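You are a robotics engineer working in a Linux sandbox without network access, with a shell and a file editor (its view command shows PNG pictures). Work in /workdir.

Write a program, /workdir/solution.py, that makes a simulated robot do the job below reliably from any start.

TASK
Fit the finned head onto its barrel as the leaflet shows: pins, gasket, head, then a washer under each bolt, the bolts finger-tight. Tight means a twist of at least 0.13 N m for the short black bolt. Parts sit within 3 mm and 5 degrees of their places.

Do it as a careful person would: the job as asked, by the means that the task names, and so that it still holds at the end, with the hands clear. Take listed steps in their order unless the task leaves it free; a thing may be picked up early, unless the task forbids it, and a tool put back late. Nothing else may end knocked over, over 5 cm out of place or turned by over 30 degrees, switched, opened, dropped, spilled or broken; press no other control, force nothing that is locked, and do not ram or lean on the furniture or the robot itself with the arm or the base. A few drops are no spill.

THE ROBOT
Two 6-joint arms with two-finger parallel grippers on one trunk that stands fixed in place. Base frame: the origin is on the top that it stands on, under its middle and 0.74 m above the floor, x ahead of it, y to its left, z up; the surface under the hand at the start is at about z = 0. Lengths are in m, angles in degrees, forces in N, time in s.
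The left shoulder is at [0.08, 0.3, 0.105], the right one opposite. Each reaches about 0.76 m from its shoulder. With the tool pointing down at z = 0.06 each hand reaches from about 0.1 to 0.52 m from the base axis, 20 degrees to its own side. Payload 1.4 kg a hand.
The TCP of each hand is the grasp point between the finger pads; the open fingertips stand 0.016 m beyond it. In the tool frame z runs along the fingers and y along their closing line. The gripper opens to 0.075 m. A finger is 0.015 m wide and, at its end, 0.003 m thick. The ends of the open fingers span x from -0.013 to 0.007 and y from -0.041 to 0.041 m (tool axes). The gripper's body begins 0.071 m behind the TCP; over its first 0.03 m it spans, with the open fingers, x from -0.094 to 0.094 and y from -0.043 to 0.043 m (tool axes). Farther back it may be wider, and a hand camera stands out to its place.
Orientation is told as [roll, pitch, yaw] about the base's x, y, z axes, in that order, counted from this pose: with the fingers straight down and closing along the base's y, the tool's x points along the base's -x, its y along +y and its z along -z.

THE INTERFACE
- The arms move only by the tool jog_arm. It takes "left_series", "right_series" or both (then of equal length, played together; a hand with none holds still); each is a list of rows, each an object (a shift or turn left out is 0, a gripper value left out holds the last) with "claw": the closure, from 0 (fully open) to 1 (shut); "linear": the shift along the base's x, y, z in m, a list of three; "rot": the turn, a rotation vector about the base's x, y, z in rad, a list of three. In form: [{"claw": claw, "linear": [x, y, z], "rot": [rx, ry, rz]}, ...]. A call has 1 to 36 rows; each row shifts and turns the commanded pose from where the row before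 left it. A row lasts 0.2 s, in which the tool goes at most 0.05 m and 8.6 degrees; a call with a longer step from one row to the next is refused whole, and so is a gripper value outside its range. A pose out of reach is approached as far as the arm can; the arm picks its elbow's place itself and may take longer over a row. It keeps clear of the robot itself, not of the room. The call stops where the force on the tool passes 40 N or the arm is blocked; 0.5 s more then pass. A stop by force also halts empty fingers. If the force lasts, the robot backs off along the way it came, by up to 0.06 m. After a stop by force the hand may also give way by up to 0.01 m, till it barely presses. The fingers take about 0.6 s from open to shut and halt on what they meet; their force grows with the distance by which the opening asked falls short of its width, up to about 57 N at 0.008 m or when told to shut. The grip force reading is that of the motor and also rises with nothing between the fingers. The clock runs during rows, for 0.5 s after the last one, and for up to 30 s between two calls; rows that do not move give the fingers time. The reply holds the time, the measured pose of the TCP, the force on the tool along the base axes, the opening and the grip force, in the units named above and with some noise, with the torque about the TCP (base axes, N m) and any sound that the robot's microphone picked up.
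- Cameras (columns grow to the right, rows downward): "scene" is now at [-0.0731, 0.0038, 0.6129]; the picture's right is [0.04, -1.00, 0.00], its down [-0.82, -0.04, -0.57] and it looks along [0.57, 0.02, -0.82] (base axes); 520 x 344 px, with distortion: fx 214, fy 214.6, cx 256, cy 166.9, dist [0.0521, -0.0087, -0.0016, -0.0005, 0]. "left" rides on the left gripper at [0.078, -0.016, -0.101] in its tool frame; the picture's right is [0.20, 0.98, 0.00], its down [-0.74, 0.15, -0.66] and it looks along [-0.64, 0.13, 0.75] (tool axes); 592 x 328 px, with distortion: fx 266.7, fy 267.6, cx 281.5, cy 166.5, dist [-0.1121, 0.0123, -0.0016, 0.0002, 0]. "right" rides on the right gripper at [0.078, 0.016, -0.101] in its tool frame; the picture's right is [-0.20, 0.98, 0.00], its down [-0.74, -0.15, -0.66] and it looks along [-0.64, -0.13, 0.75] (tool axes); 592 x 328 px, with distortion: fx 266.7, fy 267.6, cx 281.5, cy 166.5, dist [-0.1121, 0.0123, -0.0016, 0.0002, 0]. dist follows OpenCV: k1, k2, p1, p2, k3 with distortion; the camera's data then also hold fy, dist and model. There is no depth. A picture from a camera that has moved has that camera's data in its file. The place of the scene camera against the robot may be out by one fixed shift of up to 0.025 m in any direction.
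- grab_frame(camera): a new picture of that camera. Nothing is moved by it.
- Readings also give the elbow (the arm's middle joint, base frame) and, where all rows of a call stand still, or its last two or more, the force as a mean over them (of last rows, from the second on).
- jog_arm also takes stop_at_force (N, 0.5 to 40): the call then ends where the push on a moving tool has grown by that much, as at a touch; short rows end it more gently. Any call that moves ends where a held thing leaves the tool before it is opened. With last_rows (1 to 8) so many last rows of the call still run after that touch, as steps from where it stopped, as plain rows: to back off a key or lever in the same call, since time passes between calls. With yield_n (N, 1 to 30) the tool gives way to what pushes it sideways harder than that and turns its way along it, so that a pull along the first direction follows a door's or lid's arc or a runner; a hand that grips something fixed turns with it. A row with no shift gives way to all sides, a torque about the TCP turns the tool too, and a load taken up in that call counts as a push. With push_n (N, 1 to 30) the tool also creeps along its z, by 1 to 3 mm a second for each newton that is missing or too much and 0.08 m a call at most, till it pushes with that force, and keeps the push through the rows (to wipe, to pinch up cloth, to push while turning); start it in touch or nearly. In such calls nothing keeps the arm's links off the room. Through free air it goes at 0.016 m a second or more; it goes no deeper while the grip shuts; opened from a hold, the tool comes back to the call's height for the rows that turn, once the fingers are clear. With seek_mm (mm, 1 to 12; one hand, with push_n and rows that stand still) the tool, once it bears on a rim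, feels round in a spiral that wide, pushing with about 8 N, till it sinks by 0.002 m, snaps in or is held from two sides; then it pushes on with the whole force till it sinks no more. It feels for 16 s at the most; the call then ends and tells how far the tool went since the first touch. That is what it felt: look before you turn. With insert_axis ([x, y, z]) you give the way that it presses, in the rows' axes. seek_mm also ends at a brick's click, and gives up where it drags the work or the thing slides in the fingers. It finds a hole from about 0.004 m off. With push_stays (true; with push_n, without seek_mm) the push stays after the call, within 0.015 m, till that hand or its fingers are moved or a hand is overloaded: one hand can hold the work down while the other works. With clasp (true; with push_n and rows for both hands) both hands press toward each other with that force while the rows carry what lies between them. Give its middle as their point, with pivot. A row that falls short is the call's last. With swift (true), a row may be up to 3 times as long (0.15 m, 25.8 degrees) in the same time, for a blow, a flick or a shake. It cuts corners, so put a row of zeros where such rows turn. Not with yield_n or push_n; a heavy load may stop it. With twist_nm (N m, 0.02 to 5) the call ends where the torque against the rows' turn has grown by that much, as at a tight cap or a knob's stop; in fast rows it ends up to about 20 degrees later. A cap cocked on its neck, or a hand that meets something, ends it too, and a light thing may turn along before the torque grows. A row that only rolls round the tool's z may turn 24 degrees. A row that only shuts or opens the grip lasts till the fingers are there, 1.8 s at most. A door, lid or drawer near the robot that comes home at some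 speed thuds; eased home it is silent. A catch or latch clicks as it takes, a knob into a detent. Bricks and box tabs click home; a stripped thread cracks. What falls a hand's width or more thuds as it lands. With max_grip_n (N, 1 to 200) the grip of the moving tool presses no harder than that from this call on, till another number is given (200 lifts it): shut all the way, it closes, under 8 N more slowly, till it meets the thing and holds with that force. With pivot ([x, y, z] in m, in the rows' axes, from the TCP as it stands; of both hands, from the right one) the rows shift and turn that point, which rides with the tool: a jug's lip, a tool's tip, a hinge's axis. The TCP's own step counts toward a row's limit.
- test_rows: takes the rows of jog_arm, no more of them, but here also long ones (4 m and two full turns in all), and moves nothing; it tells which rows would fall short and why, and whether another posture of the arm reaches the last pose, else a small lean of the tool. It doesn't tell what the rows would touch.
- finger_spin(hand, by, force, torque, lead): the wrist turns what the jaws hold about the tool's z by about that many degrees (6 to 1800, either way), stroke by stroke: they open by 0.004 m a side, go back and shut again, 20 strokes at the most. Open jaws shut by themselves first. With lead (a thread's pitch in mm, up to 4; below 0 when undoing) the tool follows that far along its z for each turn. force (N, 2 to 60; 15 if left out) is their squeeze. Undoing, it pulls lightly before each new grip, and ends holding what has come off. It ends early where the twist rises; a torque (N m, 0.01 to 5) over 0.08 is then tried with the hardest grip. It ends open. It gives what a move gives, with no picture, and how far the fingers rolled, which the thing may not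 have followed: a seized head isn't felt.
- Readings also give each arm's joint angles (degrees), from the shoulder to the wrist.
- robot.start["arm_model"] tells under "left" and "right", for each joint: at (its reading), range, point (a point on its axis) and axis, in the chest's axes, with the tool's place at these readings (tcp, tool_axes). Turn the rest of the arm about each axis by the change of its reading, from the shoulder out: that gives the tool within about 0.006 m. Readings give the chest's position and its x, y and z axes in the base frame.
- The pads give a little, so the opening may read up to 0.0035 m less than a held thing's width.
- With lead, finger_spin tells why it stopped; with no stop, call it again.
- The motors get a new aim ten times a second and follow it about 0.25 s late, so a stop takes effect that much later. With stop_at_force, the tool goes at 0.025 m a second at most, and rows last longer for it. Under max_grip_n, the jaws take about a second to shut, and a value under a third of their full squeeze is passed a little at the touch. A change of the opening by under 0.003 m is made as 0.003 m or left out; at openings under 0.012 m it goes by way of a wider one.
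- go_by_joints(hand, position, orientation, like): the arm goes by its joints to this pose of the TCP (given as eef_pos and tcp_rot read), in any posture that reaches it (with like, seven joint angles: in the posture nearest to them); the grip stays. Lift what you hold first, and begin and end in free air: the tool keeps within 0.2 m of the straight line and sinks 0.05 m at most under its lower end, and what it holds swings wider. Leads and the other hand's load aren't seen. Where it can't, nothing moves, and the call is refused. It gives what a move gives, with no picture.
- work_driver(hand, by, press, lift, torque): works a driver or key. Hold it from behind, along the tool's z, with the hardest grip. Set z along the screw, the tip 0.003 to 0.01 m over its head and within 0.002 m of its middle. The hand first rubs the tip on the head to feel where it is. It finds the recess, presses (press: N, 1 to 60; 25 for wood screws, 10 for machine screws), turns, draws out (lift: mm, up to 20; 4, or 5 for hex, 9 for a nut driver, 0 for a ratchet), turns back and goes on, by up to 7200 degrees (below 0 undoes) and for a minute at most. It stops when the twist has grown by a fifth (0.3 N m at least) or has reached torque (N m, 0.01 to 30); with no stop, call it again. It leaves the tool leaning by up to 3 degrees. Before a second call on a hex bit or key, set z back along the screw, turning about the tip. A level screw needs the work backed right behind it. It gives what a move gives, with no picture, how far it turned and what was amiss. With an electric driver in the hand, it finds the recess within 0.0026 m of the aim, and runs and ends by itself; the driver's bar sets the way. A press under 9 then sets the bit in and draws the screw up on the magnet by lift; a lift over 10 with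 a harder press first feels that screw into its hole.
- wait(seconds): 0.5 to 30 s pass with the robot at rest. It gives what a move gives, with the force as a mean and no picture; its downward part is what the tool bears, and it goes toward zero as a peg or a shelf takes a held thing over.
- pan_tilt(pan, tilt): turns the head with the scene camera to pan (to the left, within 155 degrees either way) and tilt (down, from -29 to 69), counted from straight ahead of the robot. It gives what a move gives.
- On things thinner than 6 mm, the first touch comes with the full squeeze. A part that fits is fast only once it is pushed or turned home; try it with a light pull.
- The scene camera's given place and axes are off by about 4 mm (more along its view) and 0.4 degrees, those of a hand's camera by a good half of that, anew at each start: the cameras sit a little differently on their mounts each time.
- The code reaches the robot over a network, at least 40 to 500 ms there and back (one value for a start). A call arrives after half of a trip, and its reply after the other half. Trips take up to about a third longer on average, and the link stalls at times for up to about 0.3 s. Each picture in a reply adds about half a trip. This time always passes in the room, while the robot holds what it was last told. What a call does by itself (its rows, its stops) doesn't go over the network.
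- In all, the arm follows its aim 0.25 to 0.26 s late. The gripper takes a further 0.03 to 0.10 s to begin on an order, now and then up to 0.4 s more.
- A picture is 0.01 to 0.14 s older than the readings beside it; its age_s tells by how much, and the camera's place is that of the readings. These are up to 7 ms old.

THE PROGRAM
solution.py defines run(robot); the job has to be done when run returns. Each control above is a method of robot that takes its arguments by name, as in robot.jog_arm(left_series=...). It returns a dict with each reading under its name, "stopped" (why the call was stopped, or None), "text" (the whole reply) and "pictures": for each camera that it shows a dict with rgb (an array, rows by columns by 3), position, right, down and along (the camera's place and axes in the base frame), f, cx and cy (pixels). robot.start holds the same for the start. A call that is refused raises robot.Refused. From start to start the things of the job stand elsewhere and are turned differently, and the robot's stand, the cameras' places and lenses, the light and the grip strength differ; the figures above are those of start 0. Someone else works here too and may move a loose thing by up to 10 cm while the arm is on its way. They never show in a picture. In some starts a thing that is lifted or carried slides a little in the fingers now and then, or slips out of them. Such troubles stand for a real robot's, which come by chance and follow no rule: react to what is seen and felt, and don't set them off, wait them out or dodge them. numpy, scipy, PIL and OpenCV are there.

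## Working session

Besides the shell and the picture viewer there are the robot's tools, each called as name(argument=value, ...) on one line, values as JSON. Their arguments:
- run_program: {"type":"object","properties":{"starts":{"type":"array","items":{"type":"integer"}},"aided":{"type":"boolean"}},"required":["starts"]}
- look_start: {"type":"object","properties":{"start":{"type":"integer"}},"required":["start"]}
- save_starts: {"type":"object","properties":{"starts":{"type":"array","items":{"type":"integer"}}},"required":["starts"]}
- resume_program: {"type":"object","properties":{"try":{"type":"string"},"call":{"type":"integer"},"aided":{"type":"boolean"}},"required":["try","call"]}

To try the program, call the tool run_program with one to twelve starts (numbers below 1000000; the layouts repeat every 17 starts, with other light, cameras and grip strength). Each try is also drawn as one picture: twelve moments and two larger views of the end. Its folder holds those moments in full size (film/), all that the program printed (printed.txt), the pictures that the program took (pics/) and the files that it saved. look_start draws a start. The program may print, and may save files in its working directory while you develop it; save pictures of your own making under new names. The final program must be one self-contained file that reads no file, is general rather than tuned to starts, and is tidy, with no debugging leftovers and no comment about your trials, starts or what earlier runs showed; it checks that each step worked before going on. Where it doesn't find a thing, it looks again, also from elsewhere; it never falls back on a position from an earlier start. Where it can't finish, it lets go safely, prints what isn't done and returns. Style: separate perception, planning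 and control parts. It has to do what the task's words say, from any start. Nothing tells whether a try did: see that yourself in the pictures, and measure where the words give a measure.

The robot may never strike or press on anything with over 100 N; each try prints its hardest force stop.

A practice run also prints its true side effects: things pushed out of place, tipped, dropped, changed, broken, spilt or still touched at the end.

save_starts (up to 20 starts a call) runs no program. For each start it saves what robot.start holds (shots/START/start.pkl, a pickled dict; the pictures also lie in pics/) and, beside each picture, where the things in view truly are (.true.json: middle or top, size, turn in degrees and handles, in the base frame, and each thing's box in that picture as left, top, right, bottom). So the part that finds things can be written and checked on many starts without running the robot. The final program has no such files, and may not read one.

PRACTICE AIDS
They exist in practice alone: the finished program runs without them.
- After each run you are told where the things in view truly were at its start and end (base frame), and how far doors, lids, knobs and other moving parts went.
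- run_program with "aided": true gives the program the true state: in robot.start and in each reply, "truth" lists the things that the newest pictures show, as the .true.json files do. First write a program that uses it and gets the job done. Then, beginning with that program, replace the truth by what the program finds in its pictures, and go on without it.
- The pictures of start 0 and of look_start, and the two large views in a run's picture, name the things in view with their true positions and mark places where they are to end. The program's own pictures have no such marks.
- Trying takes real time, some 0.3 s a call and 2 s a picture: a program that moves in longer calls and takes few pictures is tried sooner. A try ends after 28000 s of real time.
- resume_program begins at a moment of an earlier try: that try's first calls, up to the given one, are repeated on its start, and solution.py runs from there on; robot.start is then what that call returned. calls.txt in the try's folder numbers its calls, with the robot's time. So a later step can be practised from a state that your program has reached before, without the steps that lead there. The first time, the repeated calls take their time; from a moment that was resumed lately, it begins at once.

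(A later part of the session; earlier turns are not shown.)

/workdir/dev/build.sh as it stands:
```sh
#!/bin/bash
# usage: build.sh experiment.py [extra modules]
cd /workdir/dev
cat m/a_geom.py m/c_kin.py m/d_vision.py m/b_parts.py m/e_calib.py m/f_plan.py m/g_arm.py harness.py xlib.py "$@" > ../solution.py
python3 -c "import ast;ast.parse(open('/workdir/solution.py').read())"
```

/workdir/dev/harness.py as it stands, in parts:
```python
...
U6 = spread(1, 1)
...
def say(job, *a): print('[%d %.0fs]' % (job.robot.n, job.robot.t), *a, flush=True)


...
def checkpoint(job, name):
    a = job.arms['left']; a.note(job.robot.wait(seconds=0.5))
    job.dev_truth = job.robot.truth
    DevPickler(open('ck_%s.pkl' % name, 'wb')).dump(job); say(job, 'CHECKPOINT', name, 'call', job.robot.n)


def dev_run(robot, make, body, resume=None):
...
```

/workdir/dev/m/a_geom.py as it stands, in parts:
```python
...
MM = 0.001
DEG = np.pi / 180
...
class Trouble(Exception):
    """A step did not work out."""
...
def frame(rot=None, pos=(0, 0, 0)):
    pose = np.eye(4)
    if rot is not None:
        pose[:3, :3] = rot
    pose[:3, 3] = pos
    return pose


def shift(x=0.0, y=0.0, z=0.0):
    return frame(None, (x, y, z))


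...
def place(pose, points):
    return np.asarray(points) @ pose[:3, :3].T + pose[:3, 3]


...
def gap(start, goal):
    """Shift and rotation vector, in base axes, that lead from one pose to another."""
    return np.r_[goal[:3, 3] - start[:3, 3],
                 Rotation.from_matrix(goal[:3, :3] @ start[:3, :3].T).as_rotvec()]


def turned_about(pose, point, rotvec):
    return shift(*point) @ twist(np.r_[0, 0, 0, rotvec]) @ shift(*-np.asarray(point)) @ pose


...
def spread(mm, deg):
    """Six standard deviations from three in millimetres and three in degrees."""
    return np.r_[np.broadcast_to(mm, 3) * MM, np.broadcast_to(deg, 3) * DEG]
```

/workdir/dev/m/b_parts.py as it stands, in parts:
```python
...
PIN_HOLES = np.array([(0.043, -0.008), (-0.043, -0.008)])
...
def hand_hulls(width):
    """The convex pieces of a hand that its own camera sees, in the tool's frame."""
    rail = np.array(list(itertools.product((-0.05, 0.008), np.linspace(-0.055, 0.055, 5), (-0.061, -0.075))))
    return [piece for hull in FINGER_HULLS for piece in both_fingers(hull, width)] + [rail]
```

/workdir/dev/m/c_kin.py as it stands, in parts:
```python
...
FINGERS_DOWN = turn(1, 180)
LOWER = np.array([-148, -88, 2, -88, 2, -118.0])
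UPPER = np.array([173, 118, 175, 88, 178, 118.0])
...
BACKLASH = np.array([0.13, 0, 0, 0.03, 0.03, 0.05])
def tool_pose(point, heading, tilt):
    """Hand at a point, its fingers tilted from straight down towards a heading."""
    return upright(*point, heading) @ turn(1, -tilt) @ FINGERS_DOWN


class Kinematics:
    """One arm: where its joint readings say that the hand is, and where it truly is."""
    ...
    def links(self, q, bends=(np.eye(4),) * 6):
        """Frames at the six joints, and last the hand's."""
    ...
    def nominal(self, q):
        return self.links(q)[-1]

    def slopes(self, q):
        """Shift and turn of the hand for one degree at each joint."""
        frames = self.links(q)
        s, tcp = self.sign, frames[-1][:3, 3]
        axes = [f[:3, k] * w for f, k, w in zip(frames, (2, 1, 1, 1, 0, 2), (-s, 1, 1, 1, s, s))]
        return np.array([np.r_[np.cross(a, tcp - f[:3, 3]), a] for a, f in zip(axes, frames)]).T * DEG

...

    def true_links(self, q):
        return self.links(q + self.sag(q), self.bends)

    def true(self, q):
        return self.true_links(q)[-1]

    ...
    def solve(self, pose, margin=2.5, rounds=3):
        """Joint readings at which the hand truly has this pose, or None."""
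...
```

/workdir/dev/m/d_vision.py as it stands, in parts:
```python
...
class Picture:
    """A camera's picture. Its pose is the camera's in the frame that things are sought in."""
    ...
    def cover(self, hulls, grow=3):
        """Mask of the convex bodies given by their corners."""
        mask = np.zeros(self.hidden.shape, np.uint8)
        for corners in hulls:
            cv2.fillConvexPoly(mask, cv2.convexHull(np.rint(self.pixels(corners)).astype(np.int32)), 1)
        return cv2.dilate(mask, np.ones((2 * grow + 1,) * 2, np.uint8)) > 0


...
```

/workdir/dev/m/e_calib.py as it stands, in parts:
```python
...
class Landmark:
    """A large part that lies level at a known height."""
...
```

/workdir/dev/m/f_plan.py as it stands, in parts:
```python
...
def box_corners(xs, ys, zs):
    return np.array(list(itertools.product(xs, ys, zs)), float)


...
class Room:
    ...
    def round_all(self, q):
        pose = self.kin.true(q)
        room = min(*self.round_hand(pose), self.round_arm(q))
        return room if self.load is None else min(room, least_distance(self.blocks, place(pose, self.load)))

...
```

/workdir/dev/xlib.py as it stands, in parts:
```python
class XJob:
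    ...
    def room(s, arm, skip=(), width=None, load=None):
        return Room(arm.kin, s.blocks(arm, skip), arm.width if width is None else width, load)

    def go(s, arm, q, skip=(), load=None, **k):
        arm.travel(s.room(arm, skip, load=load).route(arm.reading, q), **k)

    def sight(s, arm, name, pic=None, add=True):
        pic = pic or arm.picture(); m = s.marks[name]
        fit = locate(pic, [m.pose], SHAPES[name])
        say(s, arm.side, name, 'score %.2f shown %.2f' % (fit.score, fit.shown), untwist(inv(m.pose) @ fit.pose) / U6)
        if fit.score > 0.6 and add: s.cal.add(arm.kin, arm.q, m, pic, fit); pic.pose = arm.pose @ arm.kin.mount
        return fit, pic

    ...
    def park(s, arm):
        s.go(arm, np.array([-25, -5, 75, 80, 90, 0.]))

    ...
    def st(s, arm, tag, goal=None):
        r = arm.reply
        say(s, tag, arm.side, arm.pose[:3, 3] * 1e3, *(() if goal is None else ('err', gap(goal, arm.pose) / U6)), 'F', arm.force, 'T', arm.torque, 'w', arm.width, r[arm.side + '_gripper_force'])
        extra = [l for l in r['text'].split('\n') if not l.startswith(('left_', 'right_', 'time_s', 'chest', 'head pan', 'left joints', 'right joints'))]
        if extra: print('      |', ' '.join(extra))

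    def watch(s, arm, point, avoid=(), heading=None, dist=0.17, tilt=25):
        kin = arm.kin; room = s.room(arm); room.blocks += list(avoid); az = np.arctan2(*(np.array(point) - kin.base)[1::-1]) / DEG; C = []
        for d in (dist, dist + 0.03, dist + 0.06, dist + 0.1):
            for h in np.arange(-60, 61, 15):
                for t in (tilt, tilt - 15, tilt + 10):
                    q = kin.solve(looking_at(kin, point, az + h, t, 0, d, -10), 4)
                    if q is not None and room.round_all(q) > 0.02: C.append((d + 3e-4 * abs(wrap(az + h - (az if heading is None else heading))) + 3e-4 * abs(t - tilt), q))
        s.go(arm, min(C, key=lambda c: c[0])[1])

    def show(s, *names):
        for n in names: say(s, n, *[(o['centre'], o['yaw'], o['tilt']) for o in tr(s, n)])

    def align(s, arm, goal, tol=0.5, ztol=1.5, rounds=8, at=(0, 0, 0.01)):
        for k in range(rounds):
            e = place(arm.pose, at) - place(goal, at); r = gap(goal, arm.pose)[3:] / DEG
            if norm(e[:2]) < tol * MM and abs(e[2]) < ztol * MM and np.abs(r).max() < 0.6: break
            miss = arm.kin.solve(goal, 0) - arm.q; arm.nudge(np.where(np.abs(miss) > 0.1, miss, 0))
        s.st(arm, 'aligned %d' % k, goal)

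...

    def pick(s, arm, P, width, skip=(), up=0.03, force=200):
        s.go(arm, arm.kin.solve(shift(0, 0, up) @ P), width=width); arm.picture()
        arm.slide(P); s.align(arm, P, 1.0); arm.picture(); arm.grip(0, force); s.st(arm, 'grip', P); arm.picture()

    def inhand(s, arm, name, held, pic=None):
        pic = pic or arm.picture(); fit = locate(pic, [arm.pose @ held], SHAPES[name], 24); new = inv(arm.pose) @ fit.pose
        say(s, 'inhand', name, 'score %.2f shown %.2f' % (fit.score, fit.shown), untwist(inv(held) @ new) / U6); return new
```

```bash
cd /workdir/dev; python3 - <<'E'
s=open('m/c_kin.py').read()
a=s.index('    def slopes(self, q):'); b=s.index('    def true_links')
s=s[:a]+'''    def axes(self, frames):
        s = self.sign
        return np.array([f[:3, k] * w for f, k, w in zip(frames, (2, 1, 1, 1, 0, 2), (-s, 1, 1, 1, s, s))])

    def slopes(self, q, at=(0, 0, 0)):
        """Shift of a point on the hand, and the hand's turn, for one degree at each joint."""
        frames = self.links(q)
        axes, origins = self.axes(frames), np.array([f[:3, 3] for f in frames[:6]])
        return np.c_[np.cross(axes, place(frames[-1], at) - origins), axes].T * DEG

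    def levers(self, frames, point):
        """Lever of a weight at this point about each joint."""
        axes, reach = self.axes(frames), point - np.array([f[:3, 3] for f in frames[:6]])
        return reach[:, 0] * axes[:, 1] - reach[:, 1] * axes[:, 0]

    def torques(self, q):
        """What the arm's own weight asks of each joint, in N m."""
        frames = self.links(q)
        joints = [f[:3, 3] for f in frames]
        weights = (((joints[1] + joints[2]) / 2, 11.8, 1), ((joints[2] + joints[3]) / 2, 9.8, 2),
                   (joints[4], 4.4, 3), (place(frames[-1], (-0.03, 0, -0.11)), 9.3, 5))
        return sum(weight * self.levers(frames, point) * (np.arange(6) <= last) for point, weight, last in weights)

    def sag(self, q):
        """How far the hand's weight turns each joint beyond its reading."""
        frames = self.links(q)
        lever = self.levers(frames, place(frames[-1], (-0.04, 0, -0.12)))
        return (np.array([0, 0.65, 0, 0.6, 0, 0]) * lever + np.array([0, 0, 0, 0.18, 0.2, 0]) * np.tanh(lever / 0.01)
                - np.array([0, 0, 0, 0, 0.13, 0]) * np.sin(2 * q * DEG))

'''+s[b:]
open('m/c_kin.py','w').write(s)
E
cat > m/g_arm.py <<'E'


# ---------------------------------------------------------------- control: one arm

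OPEN_WIDTH = 0.075
# By how many degrees a joint trails its aim: at no load, and for each N m of load.
FRICTION, FRICTION_PER_LOAD = np.array([0.33, 0.34, 0.3, 0.55, 0.53, 0.58]), np.array([0, 0.11, 0.1, 0.28, 0.5, 0])
DROOP = np.array([0, 0.15, 0.2, 0.07, 0, 0])
GIVE = np.array([0.72, 0.72, 0.72, 2.0, 4.0, 4.0])     # degrees for each N m
KICK_GAIN = np.array([0.6, 0.6, 0.63, 0.7, 0.62, 0.45])
PINCH = np.array([-0.001, 0, 0.009])


class Arm:
    """Moves one arm, whose soft joints stick and lag, and takes its camera's pictures."""

    def __init__(self, robot, side):
        self.robot, self.side = robot, side
        self.kin = Kinematics(side)
        self.reading, self.play = None, np.zeros(6)
        self.note(robot.start)
        self.aim, self.aim_known = self.reading.copy(), False
        self.extra_kick = np.zeros((2, 6))
        self.weight, self.weight_at = 0.0, PINCH

    def note(self, reply):
        """Takes in a reply's readings; the rounded joint angles are sharpened by the hand's pose."""
        def value(name):
            return np.array(reply[f"{self.side}_{name}"], float)

        q = np.delete(value("joint angles"), 2)
        read = frame(Rotation.from_euler("xyz", value("tcp_rot"), degrees=True).as_matrix(), value("eef_pos"))
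        weight = 1 / spread(0.05, 0.04)
        rows = np.vstack([self.kin.slopes(q) * weight[:, None], np.eye(6) / 0.04])
        misses = gap(self.kin.nominal(q), read @ FINGERS_DOWN) * weight
        q = q + np.linalg.lstsq(rows, np.r_[misses, np.zeros(6)], rcond=None)[0]
        if self.reading is not None:
            self.play = np.clip(self.play - (q - self.reading), -BACKLASH, BACKLASH)
        self.reading, self.reply = q, reply
        self.width, self.force, self.torque = float(value("gripper_width")), value("wrist_force"), value("wrist_torque")
        return reply

    @property
    def q(self):
        return self.reading + self.play

    @property
    def pose(self):
        return self.kin.true(self.q)

    def picture(self, data=None):
        picture = Picture(data or self.robot.grab_frame(camera=self.side)["pictures"][self.side])
        picture.pose = self.pose @ self.kin.mount
        picture.hidden = picture.cover([place(self.pose, hull) for hull in hand_hulls(self.width)])
        return picture

    # -- the joints' aim

    def load(self, q):
        frames = self.kin.links(q)
        return self.weight * self.kin.levers(frames, place(frames[-1], self.weight_at))

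    def band(self, q):
        """How far each joint's aim must lead it before it moves."""
        return FRICTION + FRICTION_PER_LOAD * np.abs(self.kin.torques(q) + self.load(q))

    def holding(self, q):
        """The aim at which the joints rest at q with nothing to spare on either side."""
        return q - DROOP - GIVE * self.load(q) + (self.extra_kick[0] - self.extra_kick[1]) / 2

    def dragging(self, q, step):
        return self.holding(q) + self.band(q) * np.clip(step / 0.3, -1, 1)

    def lose_aim(self):
        self.aim, self.aim_known = self.holding(self.reading), False

    def regain_aim(self):
        """Sets the aim afresh after a call that has changed it in a way of its own."""
        if not self.aim_known:
            self.extra_kick[:] = 0
            self.aim = np.clip(self.holding(self.reading), LOWER + 1, UPPER - 1)
            pose = self.kin.nominal(self.aim)
            angles = Rotation.from_matrix((pose @ FINGERS_DOWN)[:3, :3]).as_euler("xyz", degrees=True)
            self.note(self.robot.go_by_joints(hand=self.side, position=list(pose[:3, 3]), orientation=list(angles),
                                              like=list(np.insert(self.aim, 2, 0))))
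            self.aim_known = True

    def rows_to(self, start, goal, speed):
        """Rows that carry the joints' aim evenly from start to goal."""
        count = 1
        while True:
            poses = [self.kin.nominal(start + (goal - start) * i / count) for i in range(count + 1)]
            steps = np.array([gap(a, b) for a, b in zip(poses, poses[1:])])
            excess = max(norm(steps[:, :3], axis=1).max() / 0.045, norm(steps[:, 3:], axis=1).max() / 0.14) / speed
            if excess <= 1:
                return [{"linear": list(s[:3]), "rot": list(s[3:])} for s in steps]
            count = max(count + 1, int(count * excess))

    def run(self, way, speed=1.0, width=None, **options):
        """Leads the joints' aim through waypoints; tells whether the arm was stopped on the way."""
        way = [np.clip(q, LOWER + 0.3, UPPER - 0.3) for q in way]
        speeds = np.broadcast_to(speed, len(way))
        rows = [row for a, b, v in zip([self.aim] + way, way, speeds) for row in self.rows_to(a, b, v)]
        if width is not None:
            rows[0]["claw"] = float(np.clip(1 - width / OPEN_WIDTH, 0, 1))
        self.aim = way[-1]
        for first in range(0, len(rows), 36):
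            reply = self.note(self.robot.jog_arm(**{f"{self.side}_series": rows[first:first + 36]}, **options))
            if reply["stopped"] or "short by" in reply["text"]:
                self.lose_aim()
                return True
        return False

    # -- moves

    def travel(self, way, speed=0.8, width=None):
        """Goes through free air by joint waypoints."""
        self.regain_aim()
        self.extra_kick *= 0.5
        goal = way[-1]
        step = goal - ([self.reading] + way)[-2]
        slowing = goal - step * min(1, 3 / max(np.abs(step).max(), 1e-6))
        aims = [self.holding(q) for corner in way[:-1] for q in (corner, corner)]
        aims += [self.dragging(slowing, step)] + [self.dragging(goal, step)] * 4 + [self.holding(goal)]
        if self.run(aims, [speed] * (len(aims) - 5) + [0.2, 1, 1, 1, 1], width):
            raise Trouble("the arm was stopped on its way")

    def line(self, goal, count=4):
        """Joint waypoints that lead the hand straight to a pose."""
        start = self.pose
        step = gap(start, goal)
        way = [self.kin.solve(shift(*step[:3] * i / count) @ turned_about(start, start[:3, 3], step[3:] * i / count), 0.5)
               for i in range(1, count + 1)]
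        if any(q is None for q in way):
            raise Trouble("a straight move leaves the arm's reach")
        return way

    def slide(self, goal, speed=0.2, **options):
        """Moves the hand straight to a pose; tells whether it was stopped."""
        way = self.line(goal)
        steps = np.diff([self.q] + way, axis=0) * len(way)
        aims = [self.dragging(q, step) for q, step in zip(way, steps)]
        aims = [self.dragging(self.reading, steps[0])] + aims + [aims[-1]] * 2 + [self.holding(way[-1])]
        return self.run(aims, [1] + [speed] * len(way) + [1] * 3, **options)

    def nudge(self, step):
        """Kicks the joints on by small angles, and learns how hard each has to be kicked."""
        start, sign, side = self.reading, np.sign(step), (step < 0).astype(int)
        beyond = np.minimum(np.abs(step) / KICK_GAIN, np.abs(step) + 0.4) + self.extra_kick.mean(0)
        rest = self.holding(start + step)
        kick = self.holding(start) + sign * (1.1 * self.band(start) + beyond)
        rest[0] += sign[0] * 0.8 * FRICTION[0]
        self.run([kick, kick, rest, rest])
        short = (step - (self.reading - start)) * sign
        stuck = (short > 0.75 * np.abs(step)) & (step != 0)
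        lesson = np.clip(short, -0.8, 0.8) + 0.08 * stuck
        self.extra_kick[side, range(6)] += lesson
        self.extra_kick[1 - side, range(6)] -= np.where(np.abs(lesson) > 0.35, 0.5 * lesson, 0)

    def settle(self, goal, at=PINCH, slack=0.5, height_slack=1.5, twist_slack=2.0, rounds=10):
        """Brings a point on the hand within so many millimetres of where a pose would have it."""
        for _ in range(rounds):
            miss = np.r_[place(goal, at) - place(self.pose, at), gap(self.pose, goal)[3:]] / spread(1, 1)
            if norm(miss[:2]) < slack and abs(miss[2]) < height_slack and abs(miss[5]) < twist_slack:
                return True
            slopes = self.kin.slopes(self.q, at) / spread(1, 1)[:, None]
            self.nudge(self.cheapest_step(slopes, miss, np.array([slack, slack, height_slack, 1.2, 1.2, twist_slack])))
        return False

    @staticmethod
    def cheapest_step(slopes, miss, slack):
        """The joint step that best cancels a miss, counting how unsurely each joint obeys."""
        scatter = np.array([0.13, 0.16, 0.25, 0.14, 0.09, 0.1])
        slopes, miss = slopes / slack[:, None], miss / slack
        best = np.inf, None
        for used in map(np.array, itertools.product((False, True), repeat=6)):
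            if used.any():
                step = np.zeros(6)
                step[used] = np.linalg.lstsq(slopes[:, used], miss, rcond=None)[0]
                unsure = scatter * used * np.clip(0.4 + 2 * np.abs(step), 0, 1.2)
                cost = norm(slopes @ step - miss) ** 2 + norm(slopes * unsure) ** 2
                best = min(best, (cost, step), key=lambda b: b[0])
        return best[1]

    def lower(self, depth, speed=0.06):
        """Lowers the hand by its shoulder alone, so that it keeps its course; it gives way softly."""
        step = np.array([0, -depth / self.kin.slopes(self.q, PINCH)[2, 1], 0, 0, 0, 0])
        aim = self.dragging(self.reading + step, step)
        return self.run([self.dragging(self.reading, step), aim, aim, aim], [1, speed, 1, 1])

    def grip(self, width, force=200):
        self.run([self.aim] * 4, width=width, max_grip_n=force)
        return self.width
E
python3 - <<'E'
s=open('/workdir/dev/xlib.py').read()
a=s.index('    def align('); b=s.index('    def pick(')
s=s[:a]+'''    def align(s, arm, goal, tol=0.5, at=PINCH, **k):
        n = s.robot.n; e0 = gap(goal, arm.pose) / U6; ok = arm.settle(goal, at, tol, **k)
        say(s, 'aligned', ok, s.robot.n - n, 'from', e0, 'to', (place(arm.pose, at) - place(goal, at)) * 1e3, gap(goal, arm.pose)[3:] / DEG, 'kick', arm.extra_kick.ravel().round(1))

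    def sink(s, arm, mm, force=10):
        p = arm.pose; arm.lower(mm * MM); s.st(arm, 'sunk', p)

'''+s[b:]
s=s.replace("arm.slide(P); s.align(arm, P, 1.0)","arm.slide(P); s.align(arm, P, 1.0, height_slack=1.0)")
s=s.replace("and room.round_all(q) > 0.02: C","and room.round_all(q) > 0.035: C")
open('/workdir/dev/xlib.py','w').write(s)
E
cat > x3.py <<'E'


def pins(j):
    L, R = j.arms['left'], j.arms['right']; B = j.marks['barrel']
    for k in range(2):
        pin = j.things['locating pin'][0]
        P = j.best(L, np.array(pin['centre']) + (0, 0, 0.007), [20], [pin], 0.026, at=PINCH)
        j.pick(L, P, 0.026); held = inv(L.pose) @ shift(*(np.array(pin['centre']) - (0, 0, 0.012))); held[1, 3] = 0
        L.slide(shift(0, 0, 0.03) @ P); L.picture(); del j.things['locating pin'][0]
        hole = place(B.pose, (*PIN_HOLES[k], 0))
        G = j.best(L, hole, [20], [pin], 0.01, at=held[:3, 3])
        j.go(L, L.kin.solve(shift(0, 0, 0.03) @ G), skip=[pin], load=place(held, [(0, 0, 0)]))
        H = shift(0, 0, 0.004) @ G; L.slide(H); j.align(L, H, at=held[:3, 3]); j.sight(L, 'barrel'); j.show('pin')
        j.sink(L, 17); L.grip(0.025); L.slide(shift(0, 0, 0.03) @ L.pose); L.picture(); j.show('pin')
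    checkpoint(j, 'pins')


def gasket(j):
    L, R = j.arms['left'], j.arms['right']; B = j.marks['barrel']
    Gk = j.marks['gasket']; C = []
    for (x, y, hd) in ((0.0414, -0.003, 90), (-0.0414, -0.003, 90), (0, 0.0394, 0), (0, 0.0394, 180)):
        for t in (15, 20, 10):
            rel = tool_pose((x, y, -0.001), hd, t) @ shift(0.002, 0, -0.0095)
            qs = [L.kin.solve(shift(0, 0, u) @ M @ rel, 4) for M, u in ((Gk.pose, 0), (Gk.pose, 0.03), (B.pose, 0.002), (B.pose, 0.035))]
            if all(q is not None for q in qs): C.append((max(abs(q[5]) for q in qs) + abs(t - 15) + 0.1 * y, rel))
    rel = min(C, key=lambda c: c[0])[1]; P = Gk.pose @ rel
    j.pick(L, P, 0.045, force=30); held = inv(L.pose) @ Gk.pose; held = j.inhand(L, 'gasket', held); j.show('head gasket')
    L.slide(shift(0, 0, 0.03) @ P); held = j.inhand(L, 'gasket', held); j.show('head gasket')
    goal = lambda z: shift(0, 0, z) @ B.pose @ inv(held)
    load = place(held, box_corners((-0.056, 0, 0.056), (-0.07, 0, 0.052), (-0.002,)))
    j.go(L, L.kin.solve(goal(0.035)), skip=['gasket'], load=load, speed=0.5); held = j.inhand(L, 'gasket', held)
    L.slide(goal(0.018)); j.align(L, goal(0.018), 0.4, held[:3, 3], twist_slack=0.4); j.inhand(L, 'gasket', held); j.show('head gasket')
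    j.sink(L, 14); j.inhand(L, 'gasket', held); j.show('head gasket', 'pin')
    L.grip(0.042); L.picture(); j.show('head gasket', 'pin')
    L.slide(shift(0, 0, 0.03) @ L.pose); L.grip(0.075); L.picture(); j.show('head gasket', 'pin', 'barrel')
    j.park(L); Gk.pose = shift(0, 0, 0.002) @ B.pose; j.cal.sightings = [s for s in j.cal.sightings if s[2] is not Gk] + [(*s[:2], j.oldG, *s[3:]) for s in j.cal.sightings if s[2] is Gk]
    checkpoint(j, 'gasket')


def head(j):
    L, R = j.arms['left'], j.arms['right']; B = j.marks['barrel']; Hd = j.marks['head']; C = []
    j.watch(R, B.pose[:3, 3], dist=0.15); j.sight(R, 'barrel', add=False)
    S = shift(0, 0, 0.002) @ B.pose; room = j.room(R, ['head'], 0.045)
    for hd in range(0, 360, 10):
        for t in range(10, 41, 5):
            rel = tool_pose((0, 0, 0.046), hd, t) @ shift(*-PINCH)
            Ps = [shift(0, 0, u) @ M @ rel for M, u in ((Hd.pose, 0), (Hd.pose, 0.03), (S, 0), (S, 0.035))]; qs = [R.kin.solve(P, 4) for P in Ps]
            if all(q is not None for q in qs) and min(room.round_all(q) for q in qs) > 0.01: C.append((max(abs(q[5]) for q in qs) + 2 * t, rel, hd, t, qs))
    c = min(C, key=lambda c: c[0]); print(c[2:]); rel = c[1]; P = Hd.pose @ rel
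    j.pick(R, P, 0.045); held = inv(R.pose) @ Hd.pose; held = j.inhand(R, 'head', held); j.show('cylinder head')
    R.slide(shift(0, 0, 0.03) @ P); j.st(R, 'lift', shift(0, 0, 0.03) @ P); print(R.aim - R.reading); held = j.inhand(R, 'head', held); j.show('cylinder head')
    R.note(j.robot.wait(seconds=2)); j.st(R, 'weigh')
    goal = lambda z: shift(0, 0, z) @ S @ inv(held)
    load = place(held, box_corners((-0.056, 0, 0.056), (-0.052, 0, 0.052), (0,)))
    j.go(R, R.kin.solve(goal(0.035)), skip=['head'], load=load, speed=0.4); print(R.aim - R.reading); held = j.inhand(R, 'head', held)
    for d in (1, -1, 1, -1):
        q = R.reading + d * np.array([1, -2, -2, -2, 2, 2]); R.run([R.aim + d * np.array([2, -3, -3, -3, 3, 3])] * 4, 0.1); R.weight = 1; R.weight_at = place(held, (0, 0, 0.018)); print('lag', R.aim - R.reading, R.load(R.reading)); R.weight = 0
    checkpoint(j, 'head_hover')


def body(j):
    for a in j.arms.values(): a.aim_known = False; a.extra_kick = np.zeros((2, 6)); a.weight, a.weight_at = 0.0, PINCH
    j.oldG = Landmark('gasket', j.marks['gasket'].pose); j.oldG.leeway = j.marks['gasket'].leeway
    pins(j); gasket(j); head(j)


def run(robot): dev_run(robot, XJob, body, '/workdir/runs/009_start6/ck_cal.pkl')
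E
./build.sh x3.py
```

```text
(no output)
```

resume_program(try="009_start6", call=57, aided=true)

```text
start 6: the program ran to its end; ended at 292 s after 91 calls; force stops 0; side effects: hj head is still touched; picture: runs/013_start6/film.png
truly, at the start (base frame, m): finned cylinder barrel middle [0.358, 0.019, 0.045], turned -90.0 degrees; locating pin middle [0.31, 0.172, 0.02], turned 119.0 degrees; locating pin middle [0.378, 0.196, 0.02], turned 69.0 degrees; copper head gasket middle [0.367, 0.279, 0.023], turned -81.0 degrees; finned cylinder head middle [0.277, -0.178, 0.036], turned 123.0 degrees; thick washer middle [0.313, -0.297, 0.018], turned -90.0 degrees; thick washer middle [0.313, -0.347, 0.018], turned -90.0 degrees; thick washer middle [0.373, -0.297, 0.018], turned -90.0 degrees; thick washer middle [0.373, -0.347, 0.018], turned -90.0 degrees; short black bolt middle [0.443, -0.166, 0.037], turned -90.0 degrees; short black bolt middle [0.443, -0.216, 0.037], turned -90.0 degrees; short black bolt middle [0.431, -0.366, 0.016], turned -52.0 degrees; short black bolt middle [0.419, -0.3, 0.016], turned 3.0 degrees; gasket board middle [0.371, 0.244, 0.011], turned -81.0 degrees; bolt board middle [0.368, -0.241, 0.019], turned -90.0 degrees; leaflet middle [0.625, -0.025, 0.133], turned -91.0 degrees
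truly, at the end (base frame, m): finned cylinder barrel middle [0.358, 0.019, 0.045], turned -90.0 degrees; locating pin middle [0.35, -0.024, 0.09], turned 98.0 degrees; locating pin middle [0.35, 0.062, 0.09], turned 47.0 degrees; copper head gasket middle [0.347, 0.019, 0.091], turned -90.0 degrees; finned cylinder head middle [0.356, 0.015, 0.147], turned -91.0 degrees; thick washer middle [0.313, -0.297, 0.018], turned -90.0 degrees; short black bolt middle [0.443, -0.166, 0.037], turned -90.0 degrees; short black bolt middle [0.443, -0.216, 0.037], turned -90.0 degrees; leaflet middle [0.625, -0.025, 0.133], turned -91.0 degrees; gasket board middle [0.371, 0.244, 0.011], turned -81.0 degrees; bolt board middle [0.368, -0.241, 0.019], turned -90.0 degrees
```

```bash
cd /workdir; cat runs/013_start6/out.txt | cut -c1-260
```

```text
[57 0s] best left head -27 az -27 tilt 20 room 10.3 40.0 [ 27.89  -6.83 130.97  32.58  88.85   1.52]
[62 128s] aligned True 1 from [ 0.8  -0.6   2.14 -0.19 -0.13  0.2 ] to [ 0.46 -0.12  0.05] [ 0.13  0.25 -0.09] kick [ 0.  -0.1  0.   0.2  0.   0.   0.   0.   0.   0.   0.  -0.1]
[64 130s] grip left [306.97 173.43  35.38] err [ 0.55 -0.4   0.26  0.17  0.19 -0.16] F [ 0.6  0.  -0.3] T [ 0.02  0.01 -0.01] w 0.0085 58.9
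[67 133s] best left head -48 az -48 tilt 20 room 10.6 40.0 [48.79 24.02 75.94 56.28 88.47  1.55]
[74 148s] aligned True 5 from [ 0.66  0.77 -0.92  0.4   0.23  0.14] to [ 0.15  0.18 -0.58] [0.23 0.33 0.09] kick [ 0.  -0.3  0.   0.1  0.   0.1  0.   0.2  0.   0.1  0.2 -0.2]
[75 148s] left barrel score 0.74 shown 0.79 [0.3  0.02 0.87 0.45 0.26 0.23]
[75 148s] pin ([0.35, -0.023, 0.105], 98.0, 0) ([0.378, 0.196, 0.02], 69.0, 0)
[76 152s] sunk left [348.19 -22.05 106.11] err [  0.28  -0.44 -14.16   1.29   1.29  -0.  ] F [-1.4  2.7  0.9] T [ 0.01  0.   -0.02] w 0.0085 59.1
[79 156s] pin ([0.35, -0.024, 0.09], 98.0, 0) ([0.378, 0.196, 0.02], 69.0, 0)
[79 156s] best left head -18 az -18 tilt 20 room 9.4 40.0 [ 18.45   4.92 119.66  32.2   88.95   1.07]
[85 168s] aligned True 3 from [ 0.26 -1.83  1.87 -0.21 -0.14 -0.37] to [ 0.03 -0.18  0.19] [0.31 0.09 0.2 ] kick [ 0.   0.4  0.  -0.2 -0.2 -0.1  0.   0.1  0.  -0.  -0.  -0. ]
[87 170s] grip left [374.35 197.26  35.43] err [0.17 0.01 0.31 0.39 0.03 0.24] F [0.6 0.1 0.5] T [-0.02  0.    0.01] w 0.0085 59.1
[90 173s] best left head -39 az -39 tilt 20 room 10.6 40.0 [40.   10.25 94.08 52.11 88.66  1.48]
[93 181s] aligned True 1 from [ 1.08  0.79 -1.53 -0.01  0.08  0.27] to [ 0.27 -0.17 -0.67] [-0.36  0.19  0.14] kick [ 0.   0.2  0.  -0.1 -0.1 -0.1  0.   0.1  0.  -0.  -0.  -0. ]
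[94 181s] left barrel score 0.83 shown 0.82 [ 0.93  0.84 -1.01  0.04 -0.68 -0.31]
[94 181s] pin ([0.35, -0.024, 0.09], 98.0, 0) ([0.351, 0.062, 0.106], 47.0, 0)
[95 185s] sunk left [347.3   64.19 106.34] err [ -0.19   0.02 -14.37   1.4    1.87   0.  ] F [-1.5  0.8  1.7] T [0.04 0.01 0.01] w 0.0085 58.8
[98 189s] pin ([0.35, -0.024, 0.09], 98.0, 0) ([0.35, 0.062, 0.09], 47.0, 0)
[99 190s] CHECKPOINT pins call 99
[103 199s] aligned True 1 from [ 0.44 -1.05  1.38  0.05 -0.26 -0.38] to [0.3  0.26 0.75] [ 0.46 -0.11 -0.26] kick [ 0.   0.2  0.  -0.  -0.2 -0.   0.   0.1  0.  -0.  -0.  -0. ]
[105 201s] grip left [366.09 321.17  32.36] err [ 1.78  0.23  0.59  0.46 -0.46 -0.17] F [0.2 0.5 0.3] T [ 0.02 -0.01 -0.03] w 0.029 28.4
[107 201s] inhand gasket score 0.90 shown 0.87 [-0.19 -1.26  0.88  0.07  0.07 -2.28]
[107 201s] head gasket ([0.366, 0.278, 0.023], -83.0, 0)
[109 204s] inhand gasket score 0.80 shown 0.86 [-0.09  0.09 -0.1   0.08 -0.05  0.24]
[109 204s] head gasket ([0.361, 0.277, 0.049], -83.0, 1)
[111 211s] inhand gasket score 0.74 shown 0.86 [ 0.05  0.02 -0.06  0.08  0.1   0.03]
[115 219s] aligned True 3 from [-1.38  1.68 -2.59  0.6   0.64  0.02] to [-0.02 -0.29 -0.01] [-0.05 -0.07 -0.03] kick [ 0.  -0.1  0.  -0.  -0.1 -0.   0.   0.5  0.   0.5  0.4 -0. ]
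[116 219s] inhand gasket score 0.88 shown 0.86 [-0.02  0.02  0.01  0.01 -0.03  0.15]
[116 219s] head gasket ([0.347, 0.018, 0.106], -90.0, 0)
[117 222s] sunk left [352.57  59.28 105.48] err [ 0.14 -0.01 -9.77  0.91  1.13  0.02] F [-1.6  1.   1.3] T [0.1  0.02 0.01] w 0.029 27.6
[118 222s] inhand gasket score 0.88 shown 0.86 [0.02 0.04 0.04 0.08 0.04 0.11]
[118 222s] head gasket ([0.347, 0.018, 0.097], -90.0, 1)
[118 222s] pin ([0.35, -0.024, 0.09], 98.0, 2) ([0.35, 0.062, 0.09], 47.0, 1)
[120 224s] head gasket ([0.347, 0.019, 0.091], -90.0, 0)
[120 224s] pin ([0.35, -0.024, 0.09], 98.0, 1) ([0.35, 0.062, 0.09], 47.0, 0)
[123 229s] head gasket ([0.347, 0.019, 0.091], -90.0, 0)
[123 229s] pin ([0.35, -0.024, 0.09], 98.0, 1) ([0.35, 0.062, 0.09], 47.0, 0)
[123 229s] barrel ([0.358, 0.019, 0.045], -90.0, 0)
[125 235s] CHECKPOINT gasket call 125
[128 241s] right barrel score 0.78 shown 0.94 [ 0.25 -0.89  1.96  0.24 -0.15  0.15]
(190, 25, [array([ 39.07,  -5.81, 122.71,  59.14, 114.91,  82.6 ]), array([ 38.94,  -7.01, 116.83,  66.16, 114.91,  82.45]), array([ 43.83,  29.02,  62.2 ,  71.66,  69.27, -55.92]), array([ 43.73,  32.31,  48.78,  81.83,  69.25, -56.02])])
[133 253s] aligned True 2 from [-0.04  1.25  0.73  0.31 -0.03 -0.05] to [ 0.32  0.5  -0.  ] [-0.26  0.11  0.53] kick [ 0.  -0.3  0.   0.   0.1  0.   0.   0.   0.   0.   0.  -0. ]
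[135 256s] grip right [ 274.01 -173.88   61.89] err [ 0.25  0.55  0.07 -0.27  0.09  0.56] F [ 0.5 -0.1 -0.4] T [ 0.11 -0.12 -0.01] w 0.0274 58.8
[137 256s] inhand head score 0.60 shown 0.77 [-0.11 -0.49  1.17 -0.06 -0.07 -0.08]
[137 256s] cylinder head ([0.277, -0.178, 0.036], 123.0, 0)
[138 259s] lift right [ 268.69 -175.6    83.04] err [-5.08 -1.17 -8.79 -0.8   1.8   0.42] F [ 1.2  0.2 -5.7] T [0.01 0.01 0.  ] w 0.0274 59.0
[-0.09 -1.24 -1.33  0.11  0.61  0.2 ]
[139 259s] inhand head score 0.61 shown 0.77 [-0.06  0.01  0.01  0.    0.04 -0.  ]
[139 259s] cylinder head ([0.271, -0.18, 0.056], 123.0, 2)
[140 262s] weigh right [ 268.65 -175.65   83.11] F [-0.5 -0.2 -5.4] T [ 0.01 -0.02 -0.02] w 0.0274 59.5
[ 0.13 -1.55 -1.62 -0.68 -0.93  0.03]
[143 276s] inhand head score 0.54 shown 0.77 [ 0.03 -0.01  0.01  0.03  0.01 -0.05]
lag [ 0.26 -3.24 -2.36 -1.95 -0.17  0.46] [0.   0.43 0.29 0.06 0.02 0.01]
lag [-0.43 -0.31 -0.94 -0.13 -1.53 -0.73] [0.   0.42 0.28 0.05 0.02 0.  ]
lag [ 0.47 -3.21 -1.64 -2.25 -0.06  0.75] [0.   0.43 0.29 0.06 0.02 0.01]
lag [-0.53 -0.27 -0.78 -0.25 -1.59 -0.74] [0.   0.42 0.28 0.05 0.02 0.  ]
[148 292s] CHECKPOINT head_hover call 148
[148 292s] end; real 195 s
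```

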